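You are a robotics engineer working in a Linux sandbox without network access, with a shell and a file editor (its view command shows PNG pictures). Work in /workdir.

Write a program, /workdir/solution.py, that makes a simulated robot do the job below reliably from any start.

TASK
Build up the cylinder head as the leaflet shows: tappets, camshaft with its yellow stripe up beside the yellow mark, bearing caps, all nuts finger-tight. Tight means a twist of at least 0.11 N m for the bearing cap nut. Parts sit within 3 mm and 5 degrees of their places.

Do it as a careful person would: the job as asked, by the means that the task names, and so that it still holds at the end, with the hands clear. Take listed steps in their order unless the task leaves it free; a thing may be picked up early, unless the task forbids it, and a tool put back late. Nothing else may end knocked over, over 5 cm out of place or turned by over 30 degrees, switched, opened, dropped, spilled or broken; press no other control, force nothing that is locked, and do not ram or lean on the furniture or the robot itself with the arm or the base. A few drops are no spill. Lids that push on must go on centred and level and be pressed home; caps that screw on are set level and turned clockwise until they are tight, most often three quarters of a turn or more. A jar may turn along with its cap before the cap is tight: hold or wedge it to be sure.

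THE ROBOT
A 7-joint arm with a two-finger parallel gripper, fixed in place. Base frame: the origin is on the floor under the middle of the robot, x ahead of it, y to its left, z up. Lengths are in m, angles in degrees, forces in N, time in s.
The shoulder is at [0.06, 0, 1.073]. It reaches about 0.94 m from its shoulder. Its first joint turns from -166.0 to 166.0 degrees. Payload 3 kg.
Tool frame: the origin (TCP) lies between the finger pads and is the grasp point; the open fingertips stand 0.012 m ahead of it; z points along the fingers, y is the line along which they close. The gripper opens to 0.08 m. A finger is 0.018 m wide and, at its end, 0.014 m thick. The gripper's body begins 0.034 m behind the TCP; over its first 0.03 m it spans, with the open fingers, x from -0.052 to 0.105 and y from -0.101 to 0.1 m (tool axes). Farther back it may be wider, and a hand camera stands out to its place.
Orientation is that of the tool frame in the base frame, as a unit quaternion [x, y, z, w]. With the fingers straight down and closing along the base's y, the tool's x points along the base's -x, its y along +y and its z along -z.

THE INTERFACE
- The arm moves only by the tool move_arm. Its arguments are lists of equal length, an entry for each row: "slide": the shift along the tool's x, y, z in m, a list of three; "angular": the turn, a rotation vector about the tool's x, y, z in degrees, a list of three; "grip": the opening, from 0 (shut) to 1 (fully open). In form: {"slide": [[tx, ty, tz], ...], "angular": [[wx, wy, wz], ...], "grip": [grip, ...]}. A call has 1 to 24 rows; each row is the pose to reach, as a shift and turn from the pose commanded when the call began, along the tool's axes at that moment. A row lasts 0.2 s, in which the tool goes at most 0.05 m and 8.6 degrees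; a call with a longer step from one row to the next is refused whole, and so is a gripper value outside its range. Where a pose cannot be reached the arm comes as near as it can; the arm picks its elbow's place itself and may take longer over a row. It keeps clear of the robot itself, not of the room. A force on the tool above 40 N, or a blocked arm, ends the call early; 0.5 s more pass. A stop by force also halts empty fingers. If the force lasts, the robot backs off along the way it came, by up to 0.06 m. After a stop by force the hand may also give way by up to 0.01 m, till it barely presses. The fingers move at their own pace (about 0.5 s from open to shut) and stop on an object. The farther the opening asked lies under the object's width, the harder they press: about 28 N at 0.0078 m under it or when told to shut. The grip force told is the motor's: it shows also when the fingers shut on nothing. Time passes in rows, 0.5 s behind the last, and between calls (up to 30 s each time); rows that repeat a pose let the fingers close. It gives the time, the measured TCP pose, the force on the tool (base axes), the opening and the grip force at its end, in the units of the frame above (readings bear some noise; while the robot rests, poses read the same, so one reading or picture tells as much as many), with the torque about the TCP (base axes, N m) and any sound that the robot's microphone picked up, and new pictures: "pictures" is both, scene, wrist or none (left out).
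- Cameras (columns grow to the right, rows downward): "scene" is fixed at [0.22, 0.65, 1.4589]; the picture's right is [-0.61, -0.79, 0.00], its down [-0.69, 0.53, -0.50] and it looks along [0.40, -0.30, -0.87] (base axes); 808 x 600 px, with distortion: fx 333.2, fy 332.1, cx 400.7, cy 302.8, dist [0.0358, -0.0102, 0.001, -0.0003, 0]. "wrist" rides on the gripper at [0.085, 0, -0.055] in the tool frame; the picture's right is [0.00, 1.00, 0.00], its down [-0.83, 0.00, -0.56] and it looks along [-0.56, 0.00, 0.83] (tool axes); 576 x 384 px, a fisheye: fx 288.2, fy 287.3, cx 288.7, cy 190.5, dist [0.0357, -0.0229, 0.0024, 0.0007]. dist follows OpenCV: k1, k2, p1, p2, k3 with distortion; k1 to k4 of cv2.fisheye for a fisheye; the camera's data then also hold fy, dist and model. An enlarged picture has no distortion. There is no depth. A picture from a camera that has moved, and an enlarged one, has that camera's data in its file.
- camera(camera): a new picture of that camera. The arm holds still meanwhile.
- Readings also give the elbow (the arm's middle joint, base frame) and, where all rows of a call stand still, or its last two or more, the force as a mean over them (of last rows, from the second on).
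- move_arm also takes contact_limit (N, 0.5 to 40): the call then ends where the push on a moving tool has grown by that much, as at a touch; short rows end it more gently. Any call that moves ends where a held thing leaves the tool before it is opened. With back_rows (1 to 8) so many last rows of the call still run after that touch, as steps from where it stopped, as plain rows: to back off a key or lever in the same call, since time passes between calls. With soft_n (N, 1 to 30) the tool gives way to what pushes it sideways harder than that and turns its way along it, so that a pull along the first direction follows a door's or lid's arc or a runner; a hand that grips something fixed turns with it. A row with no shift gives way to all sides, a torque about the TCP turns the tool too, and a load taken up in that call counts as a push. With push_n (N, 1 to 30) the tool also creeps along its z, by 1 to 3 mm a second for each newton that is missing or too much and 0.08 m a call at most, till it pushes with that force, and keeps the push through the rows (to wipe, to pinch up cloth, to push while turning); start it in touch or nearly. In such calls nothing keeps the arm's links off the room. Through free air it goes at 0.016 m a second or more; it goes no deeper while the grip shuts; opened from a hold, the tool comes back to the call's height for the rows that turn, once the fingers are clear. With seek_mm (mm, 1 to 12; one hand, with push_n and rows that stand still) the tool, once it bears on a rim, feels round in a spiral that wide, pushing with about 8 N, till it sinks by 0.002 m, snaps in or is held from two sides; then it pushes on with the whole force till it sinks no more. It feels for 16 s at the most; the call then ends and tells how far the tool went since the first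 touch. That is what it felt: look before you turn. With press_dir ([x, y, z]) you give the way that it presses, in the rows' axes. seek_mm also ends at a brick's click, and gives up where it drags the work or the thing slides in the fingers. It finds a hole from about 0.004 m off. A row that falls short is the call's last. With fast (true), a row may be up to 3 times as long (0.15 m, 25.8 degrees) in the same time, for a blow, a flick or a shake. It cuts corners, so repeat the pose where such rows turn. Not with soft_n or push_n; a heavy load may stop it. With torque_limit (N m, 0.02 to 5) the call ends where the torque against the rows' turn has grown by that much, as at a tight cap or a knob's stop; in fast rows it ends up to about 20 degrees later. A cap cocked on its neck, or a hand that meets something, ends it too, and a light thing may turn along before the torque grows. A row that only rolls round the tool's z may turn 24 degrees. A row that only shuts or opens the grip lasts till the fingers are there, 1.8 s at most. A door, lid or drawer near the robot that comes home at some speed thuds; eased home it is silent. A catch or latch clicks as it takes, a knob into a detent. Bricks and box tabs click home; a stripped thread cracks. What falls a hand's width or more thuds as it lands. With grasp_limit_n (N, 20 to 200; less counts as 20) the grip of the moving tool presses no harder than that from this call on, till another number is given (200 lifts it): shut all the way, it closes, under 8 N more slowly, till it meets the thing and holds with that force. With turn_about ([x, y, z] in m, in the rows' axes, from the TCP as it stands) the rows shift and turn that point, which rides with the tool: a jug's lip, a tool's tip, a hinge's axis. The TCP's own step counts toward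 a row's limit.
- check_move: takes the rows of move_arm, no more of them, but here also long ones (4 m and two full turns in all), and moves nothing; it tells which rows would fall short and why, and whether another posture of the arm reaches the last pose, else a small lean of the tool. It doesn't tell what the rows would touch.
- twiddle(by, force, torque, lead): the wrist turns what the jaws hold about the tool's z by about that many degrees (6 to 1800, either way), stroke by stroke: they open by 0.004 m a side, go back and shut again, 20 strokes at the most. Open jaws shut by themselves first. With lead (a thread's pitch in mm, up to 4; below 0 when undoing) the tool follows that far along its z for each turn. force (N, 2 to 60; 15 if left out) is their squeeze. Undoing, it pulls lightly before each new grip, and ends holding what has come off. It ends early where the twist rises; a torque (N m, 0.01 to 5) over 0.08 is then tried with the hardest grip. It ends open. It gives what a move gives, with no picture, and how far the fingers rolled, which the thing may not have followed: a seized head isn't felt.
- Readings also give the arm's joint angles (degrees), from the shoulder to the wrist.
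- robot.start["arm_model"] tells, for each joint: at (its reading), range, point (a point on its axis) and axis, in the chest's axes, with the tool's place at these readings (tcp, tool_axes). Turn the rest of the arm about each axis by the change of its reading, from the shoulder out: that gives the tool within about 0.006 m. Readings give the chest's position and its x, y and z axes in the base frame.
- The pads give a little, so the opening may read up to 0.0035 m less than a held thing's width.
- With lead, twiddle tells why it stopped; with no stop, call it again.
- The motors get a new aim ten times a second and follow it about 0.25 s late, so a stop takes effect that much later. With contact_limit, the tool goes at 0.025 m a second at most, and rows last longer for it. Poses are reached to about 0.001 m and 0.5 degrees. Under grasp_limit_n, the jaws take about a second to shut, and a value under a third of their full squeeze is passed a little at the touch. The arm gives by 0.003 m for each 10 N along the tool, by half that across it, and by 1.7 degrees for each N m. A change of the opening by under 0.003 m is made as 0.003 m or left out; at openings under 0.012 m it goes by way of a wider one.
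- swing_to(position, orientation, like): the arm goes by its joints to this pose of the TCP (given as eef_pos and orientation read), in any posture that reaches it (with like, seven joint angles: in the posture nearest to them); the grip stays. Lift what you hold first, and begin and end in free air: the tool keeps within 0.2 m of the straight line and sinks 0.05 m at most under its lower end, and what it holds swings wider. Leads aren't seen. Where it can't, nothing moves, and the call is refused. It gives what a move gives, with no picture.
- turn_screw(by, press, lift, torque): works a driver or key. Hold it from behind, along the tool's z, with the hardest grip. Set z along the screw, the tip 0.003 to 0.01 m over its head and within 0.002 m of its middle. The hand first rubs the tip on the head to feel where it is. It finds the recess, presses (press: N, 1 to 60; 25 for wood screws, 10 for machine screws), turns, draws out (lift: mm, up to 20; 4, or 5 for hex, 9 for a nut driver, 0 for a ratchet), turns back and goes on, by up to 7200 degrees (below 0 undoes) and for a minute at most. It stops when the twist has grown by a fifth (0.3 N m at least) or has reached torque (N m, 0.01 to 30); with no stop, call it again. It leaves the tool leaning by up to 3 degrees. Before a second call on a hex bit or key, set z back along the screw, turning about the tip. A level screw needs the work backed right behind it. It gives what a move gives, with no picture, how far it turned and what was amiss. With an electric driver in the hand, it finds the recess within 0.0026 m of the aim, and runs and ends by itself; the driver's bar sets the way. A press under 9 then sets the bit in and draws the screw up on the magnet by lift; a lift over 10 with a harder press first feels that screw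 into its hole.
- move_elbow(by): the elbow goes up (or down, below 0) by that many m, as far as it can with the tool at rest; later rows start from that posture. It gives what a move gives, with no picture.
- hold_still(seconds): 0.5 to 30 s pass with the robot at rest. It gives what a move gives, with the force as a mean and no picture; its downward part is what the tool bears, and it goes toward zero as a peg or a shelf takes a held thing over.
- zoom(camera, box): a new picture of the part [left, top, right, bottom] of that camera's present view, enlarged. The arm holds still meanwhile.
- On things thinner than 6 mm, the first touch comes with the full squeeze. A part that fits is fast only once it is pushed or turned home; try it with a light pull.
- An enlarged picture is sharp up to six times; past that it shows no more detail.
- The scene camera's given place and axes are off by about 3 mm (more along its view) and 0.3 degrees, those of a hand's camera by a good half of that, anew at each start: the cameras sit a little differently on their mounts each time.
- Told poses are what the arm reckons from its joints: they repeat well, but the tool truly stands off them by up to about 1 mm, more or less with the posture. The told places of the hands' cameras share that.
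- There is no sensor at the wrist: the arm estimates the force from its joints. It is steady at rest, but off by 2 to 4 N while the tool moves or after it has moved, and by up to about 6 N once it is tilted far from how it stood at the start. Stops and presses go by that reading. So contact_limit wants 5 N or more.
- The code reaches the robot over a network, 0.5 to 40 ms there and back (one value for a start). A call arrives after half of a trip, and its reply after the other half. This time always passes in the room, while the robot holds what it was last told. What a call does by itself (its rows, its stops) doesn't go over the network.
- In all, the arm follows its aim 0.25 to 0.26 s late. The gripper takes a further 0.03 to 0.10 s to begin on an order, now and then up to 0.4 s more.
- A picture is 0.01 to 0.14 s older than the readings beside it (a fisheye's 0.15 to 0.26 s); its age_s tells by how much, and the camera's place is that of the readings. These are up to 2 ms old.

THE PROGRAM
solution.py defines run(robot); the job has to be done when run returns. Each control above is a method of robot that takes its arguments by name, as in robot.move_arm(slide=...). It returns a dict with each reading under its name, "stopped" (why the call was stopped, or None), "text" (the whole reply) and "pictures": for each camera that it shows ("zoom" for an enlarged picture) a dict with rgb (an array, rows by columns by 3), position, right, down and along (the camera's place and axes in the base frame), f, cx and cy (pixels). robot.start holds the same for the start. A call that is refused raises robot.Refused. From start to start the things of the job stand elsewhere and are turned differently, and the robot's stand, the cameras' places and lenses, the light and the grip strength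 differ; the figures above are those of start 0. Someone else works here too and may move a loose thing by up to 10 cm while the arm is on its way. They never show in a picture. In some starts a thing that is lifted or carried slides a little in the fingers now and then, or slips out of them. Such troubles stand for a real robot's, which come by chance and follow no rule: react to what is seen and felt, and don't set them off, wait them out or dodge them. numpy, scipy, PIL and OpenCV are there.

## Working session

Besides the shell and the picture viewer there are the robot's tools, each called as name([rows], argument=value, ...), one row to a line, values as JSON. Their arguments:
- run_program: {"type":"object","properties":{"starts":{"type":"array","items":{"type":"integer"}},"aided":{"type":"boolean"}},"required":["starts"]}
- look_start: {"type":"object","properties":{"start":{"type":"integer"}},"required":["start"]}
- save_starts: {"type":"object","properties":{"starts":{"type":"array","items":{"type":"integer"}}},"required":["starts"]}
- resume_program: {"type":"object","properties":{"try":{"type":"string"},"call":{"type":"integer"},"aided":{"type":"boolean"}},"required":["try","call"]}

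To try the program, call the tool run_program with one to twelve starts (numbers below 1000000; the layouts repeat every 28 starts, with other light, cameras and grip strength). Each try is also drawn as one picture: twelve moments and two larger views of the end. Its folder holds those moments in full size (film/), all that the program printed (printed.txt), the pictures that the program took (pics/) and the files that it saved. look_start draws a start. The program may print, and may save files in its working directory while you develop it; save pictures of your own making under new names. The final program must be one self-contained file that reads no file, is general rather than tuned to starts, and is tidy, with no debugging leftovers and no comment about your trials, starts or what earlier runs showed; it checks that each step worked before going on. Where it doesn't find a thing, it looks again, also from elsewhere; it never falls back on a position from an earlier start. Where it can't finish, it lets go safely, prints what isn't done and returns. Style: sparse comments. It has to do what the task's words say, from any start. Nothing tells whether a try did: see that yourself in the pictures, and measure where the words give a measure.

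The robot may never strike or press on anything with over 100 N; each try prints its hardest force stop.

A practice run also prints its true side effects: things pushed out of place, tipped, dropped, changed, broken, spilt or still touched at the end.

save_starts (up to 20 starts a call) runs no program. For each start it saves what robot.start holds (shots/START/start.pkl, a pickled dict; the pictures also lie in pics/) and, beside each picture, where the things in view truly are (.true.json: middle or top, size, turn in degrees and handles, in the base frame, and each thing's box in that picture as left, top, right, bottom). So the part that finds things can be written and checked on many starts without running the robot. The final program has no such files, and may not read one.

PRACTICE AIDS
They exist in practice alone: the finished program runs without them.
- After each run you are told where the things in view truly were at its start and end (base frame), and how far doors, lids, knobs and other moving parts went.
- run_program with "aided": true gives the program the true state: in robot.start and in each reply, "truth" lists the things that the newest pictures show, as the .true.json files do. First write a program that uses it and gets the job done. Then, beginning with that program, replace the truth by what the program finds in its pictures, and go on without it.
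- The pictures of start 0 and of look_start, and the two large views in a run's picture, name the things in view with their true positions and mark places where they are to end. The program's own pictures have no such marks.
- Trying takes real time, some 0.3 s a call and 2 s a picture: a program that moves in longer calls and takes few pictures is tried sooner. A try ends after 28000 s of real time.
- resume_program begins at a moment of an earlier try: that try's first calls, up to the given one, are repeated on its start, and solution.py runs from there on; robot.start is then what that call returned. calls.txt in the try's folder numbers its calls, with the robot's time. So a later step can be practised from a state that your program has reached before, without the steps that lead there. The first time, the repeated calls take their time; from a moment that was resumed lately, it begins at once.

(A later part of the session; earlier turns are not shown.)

```bash
cd /workdir && cat src/f_job.py src/z_dev.py mk.py dl.py
```

```text
class Job:
    def __init__(self, robot):
        self.arm = Arm(robot)
        self.bench = Bench(self.arm)
        self.hold = None

    def seat(self, x, y, z):
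        """A place on the head, facing the way that suits the wrist."""
        head = self.bench.head
        places = [Frame(head.at(x, y, z), head.R).turned(a) for a in (0, 180)]
        return min(places, key=lambda f: abs(wrap(f.yaw - azimuth(f.p) - 70)))

    def choose(self, kind):
        """The handiest loose part of this kind and the way to take it."""
        best = (np.inf, None, None)
        for grasp in sorted(grasps(kind), key=lambda g: g.cost):
            for part in [p for p in self.bench.loose if p.kind is kind]:
                tool = grasp.tool(part.frame)
                cost = grasp.cost + abs(twist(tool) - 90) / 20 + 20 * apart(tool.p, SHOULDER)
                cost += sum(15 + 40 * (abs(wrap(yaw - tool.yaw, 180)) < 25) for yaw in part.tried)
                if cost < best[0]:
                    room = self.bench.room(tool, grasp.opening, part)
                    cost += 3 * max(0, 14 - room / MM)
                    if room > 0.002 and cost < best[0]:
                        best = (cost, part, grasp)
        return best[1:]

    def take(self, kind):
        """Picks up a part of this kind so that it can be fitted."""
        arm, bench = self.arm, self.bench
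        for _ in range(6):
            part, grasp = self.choose(kind)
            if part is None:
                self.look_for(kind)
                continue
            arm.opening = grasp.opening
            bench.travel(grasp.tool(part.frame).raised(HOVER))
            frame, share = match_part(kind, part.frame, arm.look(part.frame.p, kind.size + 0.012), 0.009)
            if share < 0.5:
                bench.loose.remove(part)
                bench.inspect(part.frame.p)
                continue
            part.frame = frame
            self.close_on(part, grasp)
            if grasp.final:
                return
            self.set_down()
        raise Mishap(f'no {kind.name} could be taken')

    def close_on(self, part, grasp):
        arm, tool = self.arm, grasp.tool(part.frame)
        part.tried.append(tool.yaw)
        arm.go(tool.raised(part.kind.half[2] + 0.012))
        if arm.touch(tool) > 0.005:
            raise Mishap(f'the fingers met something above a {part.kind.name}')
        arm.grip(0)
        if not -2.5 * MM < arm.width - grasp.width < (3.5 if part.kind is NUT else 1.5) * MM:
            arm.grip(grasp.opening)
            raise Mishap(f'the fingers missed a {part.kind.name}')
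        turn = 90 if grasp.width == CAP.least else 30 * (part.kind is NUT and arm.width > 13.5 * MM)
        self.lift(part, Frame(part.frame.p, rot('z', part.frame.yaw + grasp.angle + turn)))

    def lift(self, part, frame):
        """Takes over a part that the fingers have closed on."""
        self.hold = self.arm.pose.inv @ frame
        self.hold.p[1] = 0
        self.bench.loose.remove(part)
        self.arm.held = part
        self.arm.go(self.arm.aim.raised(0.03), 0.015)

    def check_hold(self):
        """Sees how the part sits in the fingers by now."""
        arm, kind = self.arm, self.arm.held.kind
        expected = arm.pose @ self.hold
        view = arm.look(expected.p, kind.size + 0.008)
        fits = [fit(kind.shape, expected.raised(-dz * MM), [view], (1, 0.5, 3, 0.3, 3, 0.3), (2, 1.2, 0.7, 0.5), arm.pose.R)
                for dz in (0, 3, 6)]
        frame, share = max(fits, key=lambda f: f[1])
        if share > 0.4:
            self.hold = arm.pose.inv @ frame

    def tool_for(self, place):
        return place @ self.hold.inv

    def set_down(self):
        """Stands the held part on a free spot of the bench."""
        arm, bench, part = self.arm, self.bench, self.arm.held
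        now = arm.pose @ self.hold
        opening = min(0.08, arm.width + 0.012)
        for spot in bench.free_spots(now.p)[:40]:
            place = Frame(spot + UP * part.kind.half[2], rot('z', now.yaw + azimuth(spot) - azimuth(now.p)))
            if bench.room(self.tool_for(place).raised(TRAY), opening) > 0.01:
                break
        else:
            raise Unfinished(f'no free spot to put down a {part.kind.name}')
        bench.travel(self.tool_for(place).raised(0.025))
        self.check_hold()
        arm.go(self.tool_for(place).raised(0.008))
        arm.touch(self.tool_for(place).raised(-0.003), 5)
        arm.release(opening)
        bench.loose.append(Part(part.kind, place))
        arm.go(arm.aim.raised(HOVER))

    def look_for(self, kind):
        bench = self.bench
        bench.loose = [p for p in bench.loose if p.kind is not kind]
        self.arm.opening = 0.08
        bench.views = bench.sweep([azimuth(bench.head.p) + a for a in range(-68, 69, 27)])
        bench.search(kind)

    def lower(self, seat, entry, end):
        """Brings the held part down over its seat from entry to end (m above it); returns its height."""
        arm = self.arm
        self.bench.travel(self.tool_for(seat).raised(entry + 0.014))
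        self.check_hold()
        arm.go(self.tool_for(seat).raised(entry + 0.004))
        if arm.touch(self.tool_for(seat).raised(end)) > 0.0035:
            arm.seek()
        return (arm.pose @ self.hold).p[2] - seat.p[2]

    def sight(self, kind, seat, heights):
        """Where a part is that was left at its seat, or None."""
        arm, bench = self.arm, self.bench
        view = arm.look(seat.p + UP * np.mean(heights) * MM, kind.size + 0.012)
        screens = [(HEAD, bench.head)] + [(CAMSHAFT, p.frame) for p in bench.fitted if p.kind is SHAFT]
        yaws = range(0, 60, 10) if kind is NUT else [0]
        guesses = [seat.raised(h * MM).turned(a) for h in heights for a in yaws]
        sigma = (0.5, 0.5, 2, 1, 1, 10 if kind is NUT else 0.5)
        fits = [fit(kind.shape, f, [view], sigma, (1.5, 0.8, 0.5), screens=screens)
                for _, f in scan(kind.shape, guesses, view, 0.0007, 0.0007, screens)[:3]]
        frame, share = max(fits, key=lambda f: f[1])
        return frame if share > 0.4 else None

    def confirm(self, kind, seat, entry):
        """Notes the part as fitted if it sits home, else as loose again."""
        frame = self.sight(kind, seat, np.arange(-2, entry / MM + 3, 1.0))
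        if frame and frame.p[2] - seat.p[2] < 0.002:
            self.bench.fitted.append(Part(kind, frame))
            return
        if frame:
            self.bench.loose.append(Part(kind, frame))
        raise Mishap(f'a {kind.name} did not go home')

    def fit_tappet(self, kind, x):
        arm, seat = self.arm, self.seat(x, 0, -4.5)
        self.take(kind)
        if self.lower(seat, 0.0175, 0.0125) > 0.016:
            raise Mishap(f'a {kind.name} did not enter its bore')
        arm.release(kind.least + 0.012)
        arm.go(arm.aim.raised(HOVER - 0.005))
        self.confirm(kind, seat, 0.0175)

    def fit_cap(self, x):
        arm, seat = self.arm, self.seat(x, 0, 34.5)
        self.take(CAP)
        if self.lower(seat, 0.03, -0.0015) > 0.02:
            raise Mishap('a bearing cap did not go onto its studs')
        arm.release(0.08)
        arm.go(arm.aim.raised(HOVER))
        self.confirm(CAP, seat, 0.03)

    def shaft_move(self, part, seat):
        """Tool poses to take the camshaft and to lay it in, rolled as near to stripe up as they allow."""
        def poses(frame, yaw):
            found = []
            for lean in np.arange(-34, 34.1, 1):
                R = rot('z', frame.yaw) @ rot('x', lean) @ down(yaw)
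                tool = Frame(frame.at(-31, 0, 0) - 0.005 * R[:, 2], R)
                room = self.bench.room(tool, 0.042, part)
                if room > 0.001:
                    found.append((abs(lean) / 10 + abs(twist(tool) - 50) / 50 + max(0, 10 - room / MM), lean, tool))
            return found

        roll = np.degrees(np.arctan2(part.frame.R[2, 1], part.frame.R[2, 2]))
        moves = [(a[0] + b[0] + 2 * abs(roll + b[1] - a[1]), a[2], b[2])
                 for yaw in (0, 180) for ends in [poses(seat, yaw)] for a in poses(part.frame, yaw) for b in ends]
        if not moves:
            raise Unfinished('the camshaft lies where the hand cannot take it')
        return min(moves, key=lambda m: m[0])[1:]

    def fit_shaft(self):
        arm, bench = self.arm, self.bench
        seat = Frame(bench.head.at(0, 0, 24), bench.head.R)
        for _ in range(8):
            part = next((p for p in bench.loose if p.kind is SHAFT), None)
            frame = part and bench.measure_shaft(part.frame)
            if not frame:
                arm.opening = 0.08
                bench.views = bench.sweep([azimuth(bench.head.p) + a for a in range(-54, 55, 27)])
                bench.find_shaft()
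                continue
            part.frame = frame
            home = all(np.linalg.norm(frame.at(x, 0, 0) - seat.at(x, 0, 0)) < 0.0028 for x in (-100, 100))
            if home and frame.tilt < 2:
                bench.loose.remove(part)
                bench.fitted.append(part)
                return
            start, end = self.shaft_move(part, seat)
            arm.opening = 0.042
            bench.travel(start.raised(HOVER))
            view = arm.look(frame.at(-31, 0, 0), 0.07)
            seen, share = fit(CAMSHAFT, frame, [view], (2, 2, 0.5, 0, 0, 1), axes=rot('z', frame.yaw), screens=[(HEAD, bench.head)])
            if share < 0.45:
                continue
            start = seen @ frame.inv @ start
            arm.go(start.raised(0.025))
            if arm.touch(start) > 0.004:
                raise Mishap('the fingers met something above the camshaft')
            arm.grip(0)
            if not 0.027 < arm.width < 0.039:
                arm.grip(0.05)
                raise Mishap('the fingers missed the camshaft')
            self.lift(part, seen)
            place = Frame(seat.p, (end @ self.hold).R)
            place.R = seat.R @ rot('x', np.degrees(np.arctan2(place.R[2, 1], place.R[2, 2])))
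            if not home:
                bench.travel(self.tool_for(place).raised(0.045))
            self.check_shaft_hold()
            arm.go(self.tool_for(place).raised(0.018))
            arm.go(self.tool_for(place).raised(0.016))
            arm.touch(self.tool_for(place).raised(-0.004), 8)
            arm.release(0.042)
            part.frame = place
            bench.loose.append(part)
            arm.go(arm.aim.raised(HOVER), 0.02)
        raise Mishap('the camshaft does not lie home with its stripe up')

    def check_shaft_hold(self):
        arm = self.arm
        expected, view = arm.pose @ self.hold, arm.look()
        fits = [fit(CAMSHAFT, Frame(expected.p + arm.pose.R[:, 2] * dz * MM, expected.R), [view], (1.5, 0.5, 3, 0, 3, 0.5),
                    axes=arm.pose.R) for dz in (0, 3)]
        frame, share = max(fits, key=lambda f: f[1])
        if share > 0.4:
            self.hold = arm.pose.inv @ frame

    def fit_nut(self, x, y):
        arm, seat = self.arm, self.seat(x, y, 49.5)
        self.take(NUT)
        if self.lower(seat, 0.0105, 0.005) > 0.009:
            raise Mishap('a nut did not go onto its stud')
        arm.release(0.023)
        arm.go(arm.aim.raised(0.035))
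        frame = self.sight(NUT, seat, np.arange(0, 13, 1.0))
        if not frame:
            raise Mishap('a nut is not on its stud')
        self.screw(seat, frame)
        arm.go(arm.aim.raised(0.035))
        self.confirm(NUT, seat, 0.0105)

    def screw(self, seat, nut):
        """Runs a nut down stroke by stroke, till the shut fingers ride up on its corners."""
        arm, yaw, height = self.arm, nut.yaw, nut.p[2] - seat.p[2]
        facing = azimuth(seat.p)

        def tool(yaw, height):
            return Frame(seat.p + UP * (max(height, 0) + 0.0098), down(yaw))

        for stroke in range(16):
            yaw = facing + 160 + wrap(yaw - facing - 160, 60)
            if stroke == 0:
                arm.go(tool(yaw, height + 0.012))
                arm.touch(tool(yaw, height))
            else:
                arm.spin(tool(yaw, height))
            arm.grip(0)
            flats = arm.width
            for turn in [220] if height > 0.0022 else [30] * 7:
                yaw, height = yaw - turn, height - PITCH * turn / 360
                arm.spin(tool(yaw, height))
                if arm.width > flats + 0.0005:
                    arm.grip(0.023)
                    return
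                flats = min(flats, arm.width)
            arm.grip(0.023)
        raise Mishap('a nut does not get tight')

    def insist(self, name, step, *args):
        for _ in range(5):
            try:
                return step(*args)
            except Mishap as mishap:
                print(f'{name}: {mishap}')
                self.recover(mishap)
        raise Unfinished(f'{name} failed repeatedly')

    def recover(self, mishap):
        arm = self.arm
        try:
            where = arm.pose.p
            arm.follow(arm.leg(arm.aim, arm.aim.raised(HOVER)))
            if arm.held:
                self.set_down()
            else:
                arm.opening = 0.08
                self.bench.inspect(where)
        except Mishap as again:
            print(again)

    def run(self):
        self.bench.find_head()
        self.bench.survey()
        for kind in (LARGE, SMALL):
            for x in BORES[kind.name]:
                self.insist(kind.name, self.fit_tappet, kind, x)
        self.insist('camshaft', self.fit_shaft)
        for x in SADDLES:
            self.insist('bearing cap', self.fit_cap, x)
        for x in SADDLES:
            for y in (-24, 24):
                self.insist('nut', self.fit_nut, x, y)
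        self.arm.go(self.arm.aim.raised(0.08))


def run(robot):
    Job(robot).run()


import time, traceback, pickle
TRUTH = {}
NAMES = {'large tappet': 'large silver tappet', 'small tappet': 'small black tappet', 'bearing cap': 'bearing cap', 'nut': 'bearing cap nut', 'camshaft': 'camshaft'}
LOG = open('log.txt', 'w')
STATE = {'calls': 0, 't': 0.0, 'truth': [], 'job': None}
def log(*a):
    print(f"[{STATE['calls']} {STATE['t']:.0f}s]", *a, file=LOG, flush=True)
def r1(x, n=1):
    return np.round(np.asarray(x, float), n).tolist()
class Spy:
    def __init__(self, robot):
        self.r, self.start, self.Refused = robot, robot.start, robot.Refused
    def __getattr__(self, name):
        def call(**k):
            r = getattr(self.r, name)(**k)
            STATE['calls'] += 1; STATE['t'] = r.get('time_s', STATE['t'])
            if r.get('truth'): STATE['truth'] = r['truth']
            if name == 'move_arm':
                extra = [x for x in r['text'].split('\n') if x.split(':')[0] not in ('time_s', 'eef_pos', 'orientation', 'wrist_force', 'moment', 'width', 'gripper_force', 'joint angles', 'elbow', 'chest position', 'chest axes', 'mean force', "joints allow a turn about the tool's z of")]
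                opts = {a: b for a, b in k.items() if a not in ('slide', 'angular', 'grip', 'press_dir')}
                log('  mv', len(k['grip']), opts or '', r['eef_pos'], 'F', r['wrist_force'], 'Mz', r['moment'][2], 'w', r['width'], r['gripper_force'], 'j7', r['joint angles'][6], 'elb', round(r['elbow'][2], 2), ('STOP ' + r['stopped']) if r['stopped'] else '', str(extra)[:400] if extra else '')
            else:
                log('  ', name)
            return r
        return call
def versus(kind, frame):
    t = [x for x in STATE['truth'] if x['name'] == NAMES[kind.name]]
    if not t: return ''
    p = frame.at(-16, 0, 0) if kind is SHAFT else frame.p
    x = min(t, key=lambda x: np.linalg.norm(x['centre'] - p))
    return f"err {r1((p - x['centre']) / MM)} yaw {wrap(frame.yaw - x['yaw'] - (30 if kind is NUT else 0), kind.turn):.1f} true tilt {x['tilt']}"
_fit = fit
def fit(shape, start, views, sigma, *a, **k):
    f, s = _fit(shape, start, views, sigma, *a, **k)
    kind = next((x for x in (LARGE, SMALL, CAP, NUT, SHAFT) if x.shape is shape), None)
    d = start.inv @ f
    if np.ndim(s) or s > 0.45 or sigma[2]: log('fit', kind.name if kind else 'head', r1(f.p / MM), f'yaw {f.yaw:.2f} tilt {f.tilt:.1f}', 'moved', r1((f.p - start.p) @ k.get('axes', np.eye(3)) / MM), r1(Rotation.from_matrix(f.R @ start.R.T).as_rotvec(degrees=True) @ k.get('axes', np.eye(3))), 'share', r1(s, 2) if np.ndim(s) == 0 else (r1(s[:3] / MM, 2), r1(np.degrees(s[3:]), 2)), versus(kind, f) if kind else '')
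    STATE.setdefault('fits', []).append((STATE['calls'], kind.name if kind else 'head', f.p, f.R, start.p, start.R, s))
    return f, s
_print = print
def print(*a, **k):
    _print(*a, **k)
    if 'file' not in k: log('PRINT', *a)
_run = run
_init = Job.__init__
def _new(self, robot):
    STATE['job'] = self
    _init(self, robot)
Job.__init__ = _new
def run(robot):
    t0 = time.time()
    try:
        _run(Spy(robot))
    except Exception:
        print(traceback.format_exc()[-900:])
    j = STATE['job']; b = j.bench
    pickle.dump({'fits': STATE.get('fits'), 'mount': j.arm.mount, 'white': j.arm.white, 'head': b.head and (b.head.p, b.head.R), 'tint': getattr(b, 'tint', None),
                 'loose': [(p.kind.name, p.frame.p, p.frame.R) for p in b.loose], 'leaflet': (b.fixed[-1].frame.p, b.fixed[-1].frame.R) if b.fixed else None}, open('state.pkl', 'wb'))
    _print('real', round(time.time() - t0), 'cpu', round(time.process_time()), 'loose', len(b.loose), 'fitted', len(b.fitted))
import sys
from dl import build
open('/workdir/solution.py','w').write(build('' if 'final' in sys.argv else open('/workdir/src/z_dev.py').read()+''.join(open(f).read() for f in sys.argv[1:])))
import py_compile; py_compile.compile('/workdir/solution.py',doraise=True)
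import json,glob,os,sys,cv2,numpy as np
def build(extra=''):
    src=''.join(open(f).read()+'\n\n' for f in sorted(glob.glob('/workdir/src/[a-y]_*.py')))
    return src.rstrip('\n')+'\n'+extra
def pic(f):
    f=f.rsplit('.',1)[0] if f.endswith(('.png','.json')) else f
    p=json.load(open(f+'.json')); p['rgb']=cv2.imread(f+'.png')[:,:,::-1].copy(); return p
def pics(run,pat='*'):
    fs=glob.glob(f'/workdir/runs/{run}/pics/{pat}.png')
    return sorted(fs,key=lambda f:int(os.path.basename(f).split('_')[0]))
def truth0(s):
    t=[]
    for f in glob.glob(f'/workdir/shots/{s%28}/pics/*.true.json'):
        for x in json.load(open(f))['things']:
            if not any(x['centre']==y['centre'] for y in t): t.append(x)
    return t
def save(ims,cols,out='/workdir/v/a.png'):
    ims=[np.clip(i,0,255).astype(np.uint8) for i in ims]
    ims=[i if i.ndim==3 else cv2.cvtColor(i,cv2.COLOR_GRAY2RGB) for i in ims]
    H=max(i.shape[0] for i in ims);W=max(i.shape[1] for i in ims)
    ims=[cv2.copyMakeBorder(i,0,H-i.shape[0],0,W-i.shape[1],0) for i in ims]
    while len(ims)%cols: ims.append(np.zeros_like(ims[0]))
    cv2.imwrite(out,np.vstack([np.hstack(ims[i:i+cols]) for i in range(0,len(ims),cols)])[:,:,::-1])
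def hand_of(g,v,width):
    cam=g['Frame']([0.085,0,-0.055],np.array([[0,1,0],[-0.827,0,-0.5622],[-0.5622,0,0.827]]).T)
    return [(g['finger_shape'](width), v.told@cam.inv)]
def draw(view,shape,frame,screens=(),col=(0,255,0),im=None):
    im=view.rgb.copy() if im is None else im
    P,T=shape.edges(frame,view.eye.p,list(screens)+view.screens)
    for u,v in view.project(frame.world(P)):
        if abs(u)<3000 and abs(v)<3000: cv2.circle(im,(int(u*8),int(v*8)),8,col,-1,shift=3)
    return im
```

```bash
cd /workdir && ls runs/018_start6 runs/018_start6/pics | head -80; wc -l runs/018_start6/log.txt; sed -n 60,220p runs/018_start6/log.txt | cut -c1-260
```

```text
runs/018_start6:
calls.txt
film
film.png
log.txt
pics
printed.txt
solution.py
state.pkl

runs/018_start6/pics:
000_scene.json
000_scene.png
000_wrist.json
000_wrist.png
001_wrist.json
001_wrist.png
005_wrist.json
005_wrist.png
007_wrist.json
007_wrist.png
010_wrist.json
010_wrist.png
012_wrist.json
012_wrist.png
015_wrist.json
015_wrist.png
017_wrist.json
017_wrist.png
021_zoom.json
021_zoom.png
023_zoom.json
023_zoom.png
026_zoom.json
026_zoom.png
028_zoom.json
028_zoom.png
031_zoom.json
031_zoom.png
035_zoom.json
035_zoom.png
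038_zoom.json
038_zoom.png
041_zoom.json
041_zoom.png
045_zoom.json
045_zoom.png
052_zoom.json
052_zoom.png
058_zoom.json
058_zoom.png
061_zoom.json
061_zoom.png
068_zoom.json
068_zoom.png
074_zoom.json
074_zoom.png
077_zoom.json
077_zoom.png
084_zoom.json
084_zoom.png
091_zoom.json
091_zoom.png
098_zoom.json
098_zoom.png
103_zoom.json
103_zoom.png
107_zoom.json
107_zoom.png
109_zoom.json
109_zoom.png
112_zoom.json
112_zoom.png
114_wrist.json
114_wrist.png
117_wrist.json
117_wrist.png
119_wrist.json
119_wrist.png
121_wrist.json
401 runs/018_start6/log.txt
[32 73s] fit bearing cap [729.2, 204.3, 753.0] yaw -67.57 tilt 0.0 moved [0.5, 0.4, 0.0] [0.0, 0.0, 2.4] share 0.79 err [-0.8, 1.3, -1.0] yaw 0.4 true tilt 0
[32 73s] fit bearing cap [752.0, 155.1, 753.0] yaw -63.94 tilt 0.0 moved [0.8, 0.8, 0.0] [0.0, 0.0, -3.9] share 0.89 err [-1.0, 1.1, -1.0] yaw 0.1 true tilt 0
[32 73s] fit bearing cap [476.8, 261.6, 749.0] yaw 52.35 tilt 0.0 moved [0.1, -0.8, 0.0] [0.0, 0.0, 2.4] share 0.73 err [-230.2, 9.6, -5.0] yaw -64.6 true tilt 0
[32 73s] fit nut [633.5, 219.5, 748.5] yaw 24.39 tilt 0.0 moved [-0.1, 0.1, 0.0] [0.0, 0.0, 4.4] share 0.73 err [-1.5, 0.5, -0.5] yaw -0.6 true tilt 0
[32 73s] fit nut [588.2, 198.0, 748.5] yaw -25.22 tilt 0.0 moved [0.0, -0.4, 0.0] [0.0, 0.0, 4.8] share 0.77 err [-1.8, 0.0, -0.5] yaw 0.8 true tilt 0
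[32 73s] fit nut [656.5, 170.1, 748.5] yaw -14.78 tilt 0.0 moved [0.3, -0.3, 0.0] [0.0, 0.0, 5.2] share 0.76 err [-1.5, 0.1, -0.5] yaw 3.2 true tilt 0
[32 73s] fit nut [679.3, 121.2, 748.5] yaw -1.51 tilt 0.0 moved [-0.3, -0.2, 0.0] [0.0, 0.0, -1.5] share 0.78 err [-0.7, 0.2, -0.5] yaw -0.5 true tilt 0
[32 73s] fit nut [611.0, 149.0, 748.5] yaw -14.49 tilt 0.0 moved [0.3, 0.1, 0.0] [0.0, 0.0, -4.5] share 0.74 err [-1.0, -0.0, -0.5] yaw -5.5 true tilt 0
[32 73s] fit nut [633.9, 99.8, 748.5] yaw 21.03 tilt 0.0 moved [0.2, 0.4, 0.0] [0.0, 0.0, 1.0] share 0.73 err [-1.1, -0.2, -0.5] yaw 13.0 true tilt 0
[33 80s]   mv 24  [0.2208, 0.5636, 0.8538] F [-0.7, -1.2, 0.4] Mz 0.03 w 0.0489 0.0 j7 -74.2 elb 1.3  
[34 81s]   mv 3  [0.2211, 0.5626, 0.8161] F [0.5, -3.4, 1.5] Mz 0.12 w 0.0489 0.0 j7 -71.7 elb 1.28  
[35 81s]    zoom
[35 81s] fit large tappet [221.6, 563.5, 756.0] yaw 0.00 tilt 0.0 moved [-0.7, -0.5, 0.0] [0.0, 0.0, 0.0] share 0.61 err [-2.4, 0.5, -1.0] yaw 3.0 true tilt 0
[36 82s]   mv 3  [0.2211, 0.5624, 0.7964] F [-0.8, -1.2, 1.4] Mz 0.13 w 0.0489 0.0 j7 -70.0 elb 1.27  
[37 84s]   mv 8 {'contact_limit': 6.0} [0.2213, 0.5639, 0.771] F [0.9, -1.5, 1.3] Mz 0.07 w 0.0489 0.1 j7 -68.8 elb 1.26  
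[38 86s]   mv 3  [0.2214, 0.5639, 0.7712] F [0.7, -1.4, 1.2] Mz 0.08 w 0.0317 35.3 j7 -68.8 elb 1.26  
[39 87s]   mv 5  [0.2214, 0.5641, 0.8009] F [0.0, -1.4, -1.1] Mz -0.09 w 0.0317 35.0 j7 -70.4 elb 1.27  
[40 90s]   mv 13  [0.3537, 0.4675, 0.8652] F [0.7, -2.6, 1.9] Mz 0.1 w 0.0317 34.4 j7 -60.4 elb 1.33  
[41 90s]    zoom
[41 90s] fit large tappet [354.1, 466.2, 850.9] yaw 135.15 tilt 1.5 moved [0.2, -1.1, 0.8] [-1.0, -1.2, 0.0] share 0.77 err [-0.9, 0.2, -0.1] yaw 3.2 true tilt 0
[41 90s] fit large tappet [353.2, 467.3, 848.8] yaw 135.15 tilt 0.3 moved [-0.6, 0.0, 1.8] [-0.2, -0.3, 0.0] share 0.58 err [-1.8, 1.3, -2.2] yaw 3.1 true tilt 0
[41 90s] fit large tappet [354.3, 466.1, 845.4] yaw 135.15 tilt 1.4 moved [0.4, -1.2, 1.4] [-1.0, -1.1, 0.0] share 0.34 err [-0.7, 0.1, -5.6] yaw 3.2 true tilt 0
[42 91s]   mv 3  [0.3547, 0.4687, 0.8554] F [1.7, -2.1, 2.0] Mz 0.07 w 0.0317 35.6 j7 -61.1 elb 1.33  
[43 92s]   mv 4 {'contact_limit': 6.0} [0.3545, 0.4685, 0.8456] F [0.2, -0.3, 2.5] Mz 0.08 w 0.0317 35.6 j7 -60.4 elb 1.32  
[44 94s]   mv 3  [0.3545, 0.4685, 0.8457] F [0.0, -0.8, 3.2] Mz 0.07 w 0.0447 0.0 j7 -60.4 elb 1.32  
[45 96s]   mv 4  [0.3545, 0.4686, 0.8859] F [0.8, -1.2, -1.1] Mz -0.09 w 0.0447 0.1 j7 -63.6 elb 1.34  
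[46 96s]    zoom
[46 96s] fit large tappet [354.4, 466.8, 818.8] yaw 135.14 tilt 1.1 moved [0.1, 0.2, -1.2] [-1.0, 0.4, 0.0] share 0.55 err [-0.6, -1.2, -1.2] yaw 3.1 true tilt 0
[46 96s] fit large tappet [353.9, 467.3, 818.1] yaw 135.14 tilt 1.3 moved [0.4, -0.1, -0.9] [-1.0, 0.7, 0.0] share 0.56 err [-1.1, -0.7, -1.9] yaw 3.1 true tilt 0
[46 96s] fit large tappet [353.9, 467.7, 817.6] yaw 135.14 tilt 0.3 moved [0.3, -0.4, -0.4] [0.1, 0.3, -0.0] share 0.55 err [-1.1, -0.3, -2.4] yaw 3.1 true tilt 0
[47 99s]   mv 13  [0.3149, 0.6632, 0.8166] F [0.7, -3.1, -0.6] Mz 0.05 w 0.0487 0.1 j7 -81.7 elb 1.2  
[48 99s]    zoom
[48 99s] fit large tappet [314.9, 662.5, 756.0] yaw 0.00 tilt 0.0 moved [-0.3, 0.8, 0.0] [0.0, 0.0, 0.0] share 0.6 err [-2.1, 0.5, -1.0] yaw 3.0 true tilt 0
[49 100s]   mv 3  [0.3146, 0.6629, 0.7961] F [-0.9, -2.3, 0.1] Mz 0.14 w 0.0487 0.1 j7 -81.8 elb 1.19  
[50 102s]   mv 8 {'contact_limit': 6.0} [0.3148, 0.6632, 0.771] F [-0.4, -2.3, 2.2] Mz 0.17 w 0.0487 0.1 j7 -81.5 elb 1.18  
[51 103s]   mv 3  [0.3149, 0.6632, 0.7709] F [-0.2, -2.0, 2.7] Mz 0.15 w 0.0317 35.0 j7 -81.2 elb 1.18  
[52 105s]   mv 5  [0.3149, 0.6623, 0.8012] F [-0.8, -2.3, -0.8] Mz -0.14 w 0.0317 35.0 j7 -81.6 elb 1.19  
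[53 109s]   mv 16  [0.4257, 0.3969, 0.8642] F [1.3, -1.6, 0.9] Mz 0.05 w 0.0317 35.2 j7 -72.0 elb 1.34  
[54 109s]    zoom
[54 109s] fit large tappet [425.4, 396.0, 850.2] yaw 135.43 tilt 1.3 moved [-0.3, -0.9, 0.9] [-1.1, -1.2, 0.0] share 0.77 err [-1.6, 1.0, 0.2] yaw 3.4 true tilt 0
[54 109s] fit large tappet [424.1, 397.3, 847.5] yaw 135.43 tilt 0.4 moved [-1.6, 0.5, 1.2] [-0.5, -0.6, 0.0] share 0.59 err [-2.9, 2.3, -2.5] yaw 3.4 true tilt 0
[54 109s] fit large tappet [425.6, 395.8, 845.2] yaw 135.43 tilt 1.7 moved [-0.2, -1.0, 1.9] [-1.5, -1.5, 0.0] share 0.43 err [-1.4, 0.8, -4.8] yaw 3.4 true tilt 0
[55 110s]   mv 3  [0.425, 0.3975, 0.8544] F [1.3, -1.0, 0.6] Mz 0.17 w 0.0317 34.9 j7 -71.6 elb 1.33  
[56 111s]   mv 4 {'contact_limit': 6.0} [0.426, 0.3975, 0.8451] F [-0.2, -0.7, 2.3] Mz 0.18 w 0.0317 34.6 j7 -71.4 elb 1.33  
[57 112s]   mv 3  [0.426, 0.3975, 0.8451] F [-0.1, -0.8, 2.9] Mz 0.18 w 0.0447 0.1 j7 -71.4 elb 1.33  
[58 114s]   mv 4  [0.4261, 0.3975, 0.8851] F [0.2, -2.5, 0.7] Mz -0.02 w 0.0447 0.0 j7 -75.1 elb 1.35  
[59 114s]    zoom
[59 114s] fit large tappet [424.4, 398.1, 818.2] yaw 135.14 tilt 0.8 moved [-0.7, 0.5, -0.8] [-0.8, 0.3, -0.0] share 0.83 err [-1.6, 1.1, -1.8] yaw 3.1 true tilt 0
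[59 114s] fit large tappet [425.3, 397.2, 819.4] yaw 135.14 tilt 0.8 moved [-0.5, 0.3, -0.6] [0.8, -0.0, 0.0] share 0.72 err [-0.7, 0.2, -0.6] yaw 3.1 true tilt 0
[59 114s] fit large tappet [425.3, 396.7, 817.9] yaw 135.14 tilt 0.0 moved [0.2, -0.1, -0.1] [-0.0, 0.0, -0.0] share 0.55 err [-0.7, -0.3, -2.1] yaw 3.1 true tilt 0
[60 117s]   mv 14  [0.3215, 0.5637, 0.8112] F [0.3, -1.6, 1.3] Mz 0.03 w 0.0487 0.1 j7 -6.0 elb 1.2  
[61 117s]    zoom
[61 117s] fit large tappet [321.4, 563.8, 756.0] yaw 0.00 tilt 0.0 moved [0.0, -0.7, 0.0] [0.0, 0.0, 0.0] share 0.67 err [-1.6, 0.8, -1.0] yaw 3.0 true tilt 0
[62 118s]   mv 3  [0.3209, 0.5636, 0.7903] F [-0.5, -3.8, 1.8] Mz 0.18 w 0.0487 0.0 j7 -5.7 elb 1.19  
[63 121s]   mv 8 {'contact_limit': 6.0} [0.3217, 0.5631, 0.7664] F [-3.1, 0.4, 2.0] Mz 0.41 w 0.0487 0.1 j7 -5.4 elb 1.18  
[64 122s]   mv 3  [0.3213, 0.5631, 0.7663] F [-3.3, 0.0, 1.0] Mz 0.37 w 0.0319 34.5 j7 -5.6 elb 1.18  
[65 123s]   mv 5  [0.3219, 0.5636, 0.796] F [-0.4, -2.6, -2.6] Mz 0.13 w 0.0319 35.4 j7 -5.5 elb 1.19  
[66 127s]   mv 16  [0.1256, 0.4903, 0.7871] F [-1.3, -0.3, 0.0] Mz 0.29 w 0.0319 35.2 j7 2.3 elb 1.27  
[67 127s]    zoom
[67 127s] fit large tappet [124.4, 490.4, 777.9] yaw 107.40 tilt 0.7 moved [-1.0, -0.6, 1.1] [0.5, 0.2, -0.0] share 0.84 err [-1.6, 0.4, -0.1] yaw 3.4 true tilt 0
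[67 127s] fit large tappet [124.4, 490.4, 777.8] yaw 107.40 tilt 0.8 moved [-1.0, -0.6, 4.0] [0.5, 0.2, -0.0] share 0.83 err [-1.6, 0.4, -0.2] yaw 3.4 true tilt 0
[67 127s] fit large tappet [124.3, 492.2, 771.7] yaw 107.40 tilt 0.3 moved [-1.0, 1.2, 0.9] [-0.4, -0.2, 0.0] share 0.53 err [-1.7, 2.2, -6.3] yaw 3.4 true tilt 0
[68 128s]   mv 3  [0.127, 0.4914, 0.7696] F [-0.9, -2.8, -0.4] Mz 0.27 w 0.0319 35.4 j7 2.8 elb 1.26  
[69 130s]   mv 4 {'contact_limit': 5} [0.1272, 0.491, 0.7624] F [0.8, -2.3, 4.6] Mz 0.3 w 0.0319 34.6 j7 3.5 elb 1.26 STOP stopped in row 4: the force on the tool changed by as much as was asked; the commanded pose now lies on the row's line, as far along as t
[70 131s]   mv 3  [0.1272, 0.491, 0.7624] F [0.8, -1.9, 4.0] Mz 0.29 w 0.0441 0.1 j7 3.5 elb 1.26  
[71 132s]   mv 4  [0.127, 0.4911, 0.8075] F [0.8, -2.7, -0.6] Mz 0.01 w 0.0441 0.1 j7 1.4 elb 1.28  
[72 136s]   mv 19  [0.1257, 0.4911, 0.8115] F [1.4, -1.6, 0.5] Mz 0.1 w 0.0489 0.0 j7 -68.6 elb 1.33  
[73 136s]    zoom
[73 136s] fit large tappet [125.1, 491.7, 752.0] yaw 107.28 tilt 0.0 moved [0.9, 0.3, 0.0] [0.0, 0.0, 0.0] share 0.64 err [-1.9, 0.7, -1.0] yaw 3.3 true tilt 0
[74 138s]   mv 3  [0.1252, 0.4921, 0.7919] F [-0.3, -1.3, 1.9] Mz 0.09 w 0.0489 0.1 j7 -66.1 elb 1.31  
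[75 140s]   mv 8 {'contact_limit': 6.0} [0.1249, 0.4918, 0.7673] F [0.1, -0.8, 2.5] Mz 0.16 w 0.0489 0.1 j7 -63.8 elb 1.3  
[76 141s]   mv 3  [0.1249, 0.4919, 0.7674] F [0.1, -1.1, 2.4] Mz 0.17 w 0.0319 34.7 j7 -63.8 elb 1.3  
[77 143s]   mv 5  [0.1253, 0.4913, 0.7973] F [1.3, -2.3, 0.7] Mz -0.18 w 0.0319 34.6 j7 -67.2 elb 1.32  
[78 147s]   mv 19  [0.4948, 0.3262, 0.8657] F [1.3, -3.7, 1.2] Mz 0.1 w 0.0319 35.0 j7 -84.6 elb 1.34  
[79 147s]    zoom
[79 147s] fit large tappet [494.8, 324.9, 851.3] yaw 135.00 tilt 1.8 moved [-0.2, -1.2, 1.0] [-1.1, -1.3, 0.0] share 0.77 err [-1.2, -0.1, 0.3] yaw 3.0 true tilt 0
[79 147s] fit large tappet [493.5, 326.3, 848.6] yaw 135.00 tilt 0.9 moved [-1.4, 0.2, 1.3] [-0.5, -0.6, 0.0] share 0.55 err [-2.5, 1.3, -2.4] yaw 3.0 true tilt 0
[79 147s] fit large tappet [494.7, 325.3, 844.3] yaw 135.00 tilt 0.7 moved [-0.3, -0.8, 0.0] [-0.5, -0.4, -0.0] share 0.28 err [-1.3, 0.3, -6.7] yaw 3.0 true tilt 0
[80 148s]   mv 3  [0.4967, 0.3273, 0.8552] F [1.4, -2.5, 1.0] Mz 0.1 w 0.0319 35.0 j7 -86.0 elb 1.33  
[81 149s]   mv 4 {'contact_limit': 6.0} [0.4964, 0.3276, 0.8493] F [0.0, -2.7, 1.1] Mz 0.14 w 0.0319 34.8 j7 -85.5 elb 1.33 STOP stopped in row 4: the force on the tool changed by as much as was asked; the commanded pose now lies on the row's line, as far alon
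[82 151s]   mv 3  [0.4964, 0.3276, 0.8493] F [0.6, -2.4, 0.6] Mz 0.15 w 0.0449 0.0 j7 -85.5 elb 1.33  
[83 152s]   mv 4  [0.4964, 0.3276, 0.8889] F [3.1, -1.7, 0.9] Mz -0.05 w 0.0449 0.1 j7 -88.6 elb 1.35  
[84 152s]    zoom
[84 152s] fit large tappet [495.2, 325.3, 831.4] yaw 135.14 tilt 0.8 moved [-0.1, -0.3, 0.4] [0.7, 0.4, -0.0] share 0.39 err [-0.8, 0.3, 0.4] yaw 3.1 true tilt 12
[84 152s] fit large tappet [495.3, 325.8, 831.2] yaw 135.14 tilt 1.2 moved [-0.0, -0.5, 1.2] [1.1, 0.4, 0.0] share 0.41 err [-0.7, 0.8, 0.2] yaw 3.1 true tilt 12
[84 152s] fit large tappet [495.4, 325.4, 831.6] yaw 135.14 tilt 0.3 moved [0.1, -0.2, -0.4] [0.0, -0.3, 0.0] share 0.38 err [-0.6, 0.4, 0.6] yaw 3.1 true tilt 12
[84 152s] PRINT large tappet: a large tappet did not go home
[85 153s]   mv 2  [0.4959, 0.3274, 0.9334] F [-0.2, -1.5, 0.8] Mz 0.0 w 0.0449 0.0 j7 -92.2 elb 1.37  
[86 157s]   mv 17  [0.5146, 0.3408, 0.9875] F [-0.9, -0.9, -0.4] Mz -0.04 w 0.0798 0.0 j7 6.4 elb 1.31  
[87 157s]    zoom
[87 157s] fit large tappet [290.2, 327.3, 752.0] yaw 0.00 tilt 0.0 moved [0.8, 1.2, 0.0] [0.0, 0.0, 0.0] share 0.49 err [-135.8, -69.7, -68.0] yaw -2.0 true tilt 0
[87 157s] fit large tappet [312.7, 391.1, 752.0] yaw 0.00 tilt 0.0 moved [0.8, 0.5, 0.0] [0.0, 0.0, 0.0] share 0.45 err [-42.3, -76.9, -68.0] yaw -2.0 true tilt 0
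[87 157s] fit large tappet [575.3, 362.5, 752.0] yaw 0.00 tilt 0.0 moved [-0.6, 0.4, 0.0] [0.0, 0.0, 0.0] share 0.51 err [79.3, 37.5, -79.0] yaw -2.0 true tilt 12
[87 157s] fit large tappet [494.6, 443.2, 752.0] yaw 0.00 tilt 0.0 moved [-0.3, 0.1, 0.0] [0.0, 0.0, 0.0] share 0.51 err [68.6, 46.2, -68.0] yaw -2.0 true tilt 0
[87 157s] fit large tappet [386.5, 334.0, 752.0] yaw 0.00 tilt 0.0 moved [-0.4, 0.4, 0.0] [0.0, 0.0, 0.0] share 0.6 err [-39.5, -63.0, -68.0] yaw -2.0 true tilt 0
[87 157s] fit large tappet [442.4, 262.2, 752.0] yaw 0.00 tilt 0.0 moved [0.0, -0.9, 0.0] [0.0, 0.0, 0.0] share 0.53 err [-53.6, -62.8, -79.0] yaw -2.0 true tilt 12
[87 157s] fit small tappet [428.1, 169.3, 752.0] yaw 0.00 tilt 0.0 moved [-0.8, 0.7, 0.0] [0.0, 0.0, 0.0] share 0.53 err [152.1, -344.7, -5.0] yaw 3.0 true tilt 0
[87 157s] fit small tappet [369.8, 219.1, 752.0] yaw 0.00 tilt 0.0 moved [0.9, 1.0, 0.0] [0.0, 0.0, 0.0] share 0.46 err [93.8, -294.9, -5.0] yaw 3.0 true tilt 0
[87 157s] fit small tappet [293.9, 357.5, 752.0] yaw 0.00 tilt 0.0 moved [0.0, -0.1, 0.0] [0.0, 0.0, 0.0] share 0.58 err [17.9, -156.5, -5.0] yaw 3.0 true tilt 0
[87 157s] fit bearing cap [327.7, 263.9, 749.0] yaw 37.25 tilt 0.0 moved [0.8, 0.8, 0.0] [0.0, 0.0, -2.8] share 0.48 err [-379.3, 11.9, -5.0] yaw -79.8 true tilt 0
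[87 157s] fit bearing cap [377.1, 199.3, 749.0] yaw 38.03 tilt 0.0 moved [-0.8, 0.7, 0.0] [0.0, 0.0, -2.0] share 0.56 err [-329.9, -52.7, -5.0] yaw -79.0 true tilt 0
[87 157s] fit bearing cap [289.4, 318.7, 749.0] yaw 39.31 tilt 0.0 moved [0.0, 0.1, 0.0] [0.0, 0.0, -0.7] share 0.49 err [-417.6, 66.7, -5.0] yaw -77.7 true tilt 0
[87 157s] fit bearing cap [589.2, 363.1, 749.0] yaw 30.37 tilt 0.0 moved [-0.2, -0.5, 0.0] [0.0, 0.0, 0.4] share 0.53 err [-117.8, 111.1, -5.0] yaw -86.6 true tilt 0
[87 157s] fit nut [634.1, 219.7, 748.5] yaw -35.49 tilt 0.0 moved [0.2, -0.4, 0.0] [0.0, 0.0, -5.5] share 0.78 err [-0.9, 0.7, -0.5] yaw -0.5 true tilt 0
[87 157s] fit nut [588.7, 198.5, 748.5] yaw -28.57 tilt 0.0 moved [-0.2, 0.4, 0.0] [0.0, 0.0, 1.4] share 0.74 err [-1.3, 0.5, -0.5] yaw -2.6 true tilt 0
[87 157s] fit nut [611.3, 149.6, 748.5] yaw -12.51 tilt 0.0 moved [0.9, -1.5, 0.0] [0.0, 0.0, -2.5] share 0.79 err [-0.7, 0.6, -0.5] yaw -3.5 true tilt 0
[88 163s]   mv 16  [0.4953, 0.3257, 0.8918] F [0.8, -2.7, 2.1] Mz 0.16 w 0.0489 0.1 j7 -77.3 elb 1.35  
[89 163s]    zoom
[90 166s]   mv 16  [0.5144, 0.3388, 0.9871] F [-2.1, -2.1, -0.1] Mz -0.23 w 0.0489 0.0 j7 5.8 elb 1.31  
[91 166s]    zoom
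[91 166s] fit large tappet [689.1, 244.8, 756.0] yaw 0.00 tilt 0.0 moved [1.8, 0.0, 0.0] [0.0, 0.0, 0.0] share 0.46 err [193.1, -80.2, -75.0] yaw -2.0 true tilt 12
[91 166s] fit large tappet [388.8, 190.9, 752.0] yaw 0.00 tilt 0.0 moved [-0.0, 0.1, 0.0] [0.0, 0.0, 0.0] share 0.46 err [-107.2, -134.1, -79.0] yaw -2.0 true tilt 12
[91 166s] fit large tappet [313.5, 390.5, 752.0] yaw 0.00 tilt 0.0 moved [-0.3, 0.3, 0.0] [0.0, 0.0, 0.0] share 0.47 err [-41.5, -77.5, -68.0] yaw -2.0 true tilt 0
[91 166s] fit large tappet [330.2, 362.1, 752.0] yaw 0.00 tilt 0.0 moved [-0.1, 0.4, 0.0] [0.0, 0.0, 0.0] share 0.48 err [-95.8, -34.9, -68.0] yaw -2.0 true tilt 0
[91 166s] fit small tappet [363.7, 214.2, 752.0] yaw 0.00 tilt 0.0 moved [0.4, 0.9, 0.0] [0.0, 0.0, 0.0] share 0.46 err [87.7, -299.8, -5.0] yaw 3.0 true tilt 0
[91 166s] fit small tappet [422.3, 161.0, 752.0] yaw 0.00 tilt 0.0 moved [-0.9, 0.2, 0.0] [0.0, 0.0, 0.0] share 0.45 err [146.3, -353.0, -5.0] yaw 3.0 true tilt 0
[91 166s] fit bearing cap [707.1, 253.6, 753.0] yaw -63.05 tilt 0.0 moved [0.3, -0.2, 0.0] [0.0, 0.0, -3.0] share 0.8 err [0.1, 1.6, -1.0] yaw -0.0 true tilt 0
[91 166s] fit bearing cap [377.7, 199.3, 749.0] yaw 39.23 tilt 0.0 moved [-0.6, -0.5, 0.0] [0.0, 0.0, -0.8] share 0.49 err [-329.3, -52.7, -5.0] yaw -77.8 true tilt 0
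[91 166s] fit bearing cap [328.0, 263.9, 749.0] yaw 37.32 tilt 0.0 moved [0.7, -0.3, 0.0] [0.0, 0.0, -2.7] share 0.5 err [-379.0, 11.9, -5.0] yaw -79.7 true tilt 0
[91 166s] fit bearing cap [347.3, 237.7, 749.0] yaw 37.62 tilt 0.0 moved [0.5, 0.4, 0.0] [0.0, 0.0, -2.4] share 0.51 err [-359.7, -14.3, -5.0] yaw -79.4 true tilt 0
[91 166s] fit bearing cap [289.7, 318.1, 749.0] yaw 39.61 tilt 0.0 moved [-0.1, -0.1, 0.0] [0.0, 0.0, -0.4] share 0.49 err [-417.3, 66.1, -5.0] yaw -77.4 true tilt 0
[91 166s] fit nut [634.2, 219.6, 748.5] yaw -34.88 tilt 0.0 moved [-0.1, -0.1, 0.0] [0.0, 0.0, -4.9] share 0.74 err [-0.8, 0.6, -0.5] yaw 0.1 true tilt 0
[91 166s] fit nut [588.8, 198.4, 748.5] yaw -30.28 tilt 0.0 moved [0.6, -0.4, 0.0] [0.0, 0.0, -0.3] share 0.78 err [-1.2, 0.4, -0.5] yaw -4.3 true tilt 0
[91 166s] fit nut [611.3, 149.4, 748.5] yaw -13.68 tilt 0.0 moved [0.5, -1.4, 0.0] [0.0, 0.0, -3.7] share 0.72 err [-0.7, 0.4, -0.5] yaw -4.7 true tilt 0
[92 173s]   mv 21  [0.6001, -0.2602, 1.077] F [-0.2, -0.8, 1.4] Mz 0.04 w 0.0798 0.0 j7 -74.4 elb 1.37  
[93 173s]    camera
[94 176s]   mv 12  [0.6605, 0.0143, 1.0772] F [-0.6, -2.6, 0.9] Mz 0.13 w 0.0798 0.0 j7 -72.5 elb 1.37  
[95 176s]    camera
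[96 179s]   mv 12  [0.5883, 0.2854, 1.0775] F [-0.4, -1.5, 0.9] Mz 0.27 w 0.0798 0.1 j7 -71.3 elb 1.37  
[97 179s]    camera
[98 182s]   mv 12  [0.4, 0.4935, 1.0768] F [0.7, -3.2, -0.2] Mz 0.21 w 0.0798 0.1 j7 -69.3 elb 1.37  
[99 182s]    camera
[100 185s]   mv 12  [0.1394, 0.5945, 1.0759] F [1.6, 0.1, 0.6] Mz 0.08 w 0.0798 0.1 j7 -67.0 elb 1.36  
[101 185s]    camera
[102 188s]   mv 12  [-0.1393, 0.5677, 1.077] F [0.2, -2.1, 0.8] Mz 0.19 w 0.0798 0.0 j7 -64.4 elb 1.36  
[103 188s]    camera
[104 195s]   mv 21  [0.1779, 0.3076, 0.9872] F [-1.9, -1.1, 1.2] Mz 0.21 w 0.0798 0.1 j7 -8.0 elb 1.39  
[105 195s]    zoom
[105 195s] fit small tappet [254.5, 382.9, 752.0] yaw 0.00 tilt 0.0 moved [0.9, 0.6, 0.0] [0.0, 0.0, 0.0] share 0.46 err [-21.5, -131.1, -5.0] yaw 3.0 true tilt 0
[105 195s] fit bearing cap [344.2, 251.3, 749.0] yaw 19.58 tilt 0.0 moved [0.6, -0.5, 0.0] [0.0, 0.0, -0.4] share 0.47 err [-362.8, -0.7, -5.0] yaw 82.6 true tilt 0
[105 195s] fit bearing cap [247.3, 386.4, 749.0] yaw 38.81 tilt 0.0 moved [-0.3, 1.1, 0.0] [0.0, 0.0, -1.2] share 0.51 err [-459.7, 134.4, -5.0] yaw -78.2 true tilt 0
[106 201s]   mv 19  [-0.0887, 0.2828, 0.9873] F [0.2, -2.1, 1.0] Mz 0.07 w 0.0798 0.0 j7 5.6 elb 1.4  ["out of reach, approached as far as the arm can: row 9 (row 9: the arm would meet the robot's body; short by 0.025 m and 4.0 degrees)"]
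[106 201s] PRINT large tappet: the arm was stopped on its way
[107 202s]   mv 2  [-0.0886, 0.2826, 1.0327] F [1.0, -0.1, -1.4] Mz -0.01 w 0.0798 0.1 j7 6.6 elb 1.4  
[108 204s]   mv 6  [-0.0983, 0.3034, 0.9872] F [-0.5, -2.6, 2.4] Mz 0.35 w 0.0798 0.1 j7 3.3 elb 1.4  
[109 204s]    zoom
[109 204s] fit bearing cap [-101.6, 476.7, 749.0] yaw 8.20 tilt 0.0 moved [0.6, -1.1, 0.0] [0.0, 0.0, -1.8] share 0.54 err [-808.6, 224.7, -5.0] yaw 71.2 true tilt 0
[109 204s] fit bearing cap [-177.5, 441.0, 749.0] yaw 25.99 tilt 0.0 moved [2.7, 0.7, 0.0] [0.0, 0.0, -4.0] share 0.53 err [-884.5, 189.0, -5.0] yaw 89.0 true tilt 0
[110 207s]   mv 15  [-0.1196, 0.3839, 1.0157] F [-0.2, -1.6, -2.8] Mz 0.25 w 0.0798 0.0 j7 -18.8 elb 1.39  ["out of reach, approached as far as the arm can: row 5 (row 5: the arm would meet the robot's body; short by 0.014 m and 4.0 degrees)"]
[110 207s] PRINT large tappet: the arm was stopped on its way
[111 208s]   mv 2  [-0.1189, 0.3836, 1.0606] F [0.5, -3.1, -1.4] Mz 0.13 w 0.0798 0.1 j7 -18.2 elb 1.39  
[112 210s]   mv 8  [-0.1282, 0.4047, 0.9877] F [0.8, -4.1, 3.1] Mz 0.14 w 0.0798 0.1 j7 -2.0 elb 1.38  
[113 210s]    zoom
[113 210s] fit bearing cap [-125.7, 504.4, 749.0] yaw 9.58 tilt 0.0 moved [-0.1, -1.0, 0.0] [0.0, 0.0, -0.4] share 0.48 err [-832.7, 252.4, -5.0] yaw 72.6 true tilt 0
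[114 215s]   mv 15  [-0.1387, 0.5669, 1.0767] F [1.1, -1.3, 0.0] Mz 0.09 w 0.0798 0.1 j7 -77.2 elb 1.37  
[115 215s]    camera
[116 218s]   mv 12  [0.1401, 0.5958, 1.0757] F [0.7, -2.1, 1.3] Mz 0.13 w 0.0798 0.0 j7 -79.3 elb 1.37  
[117 218s]    camera
[118 221s]   mv 12  [0.4016, 0.4938, 1.0768] F [-0.3, -1.7, 0.0] Mz 0.14 w 0.0798 0.1 j7 -81.8 elb 1.37  
[119 221s]    camera
[120 224s]   mv 12  [0.5887, 0.2855, 1.0777] F [-0.1, -1.6, 0.8] Mz 0.13 w 0.0798 0.0 j7 -85.1 elb 1.36  
```

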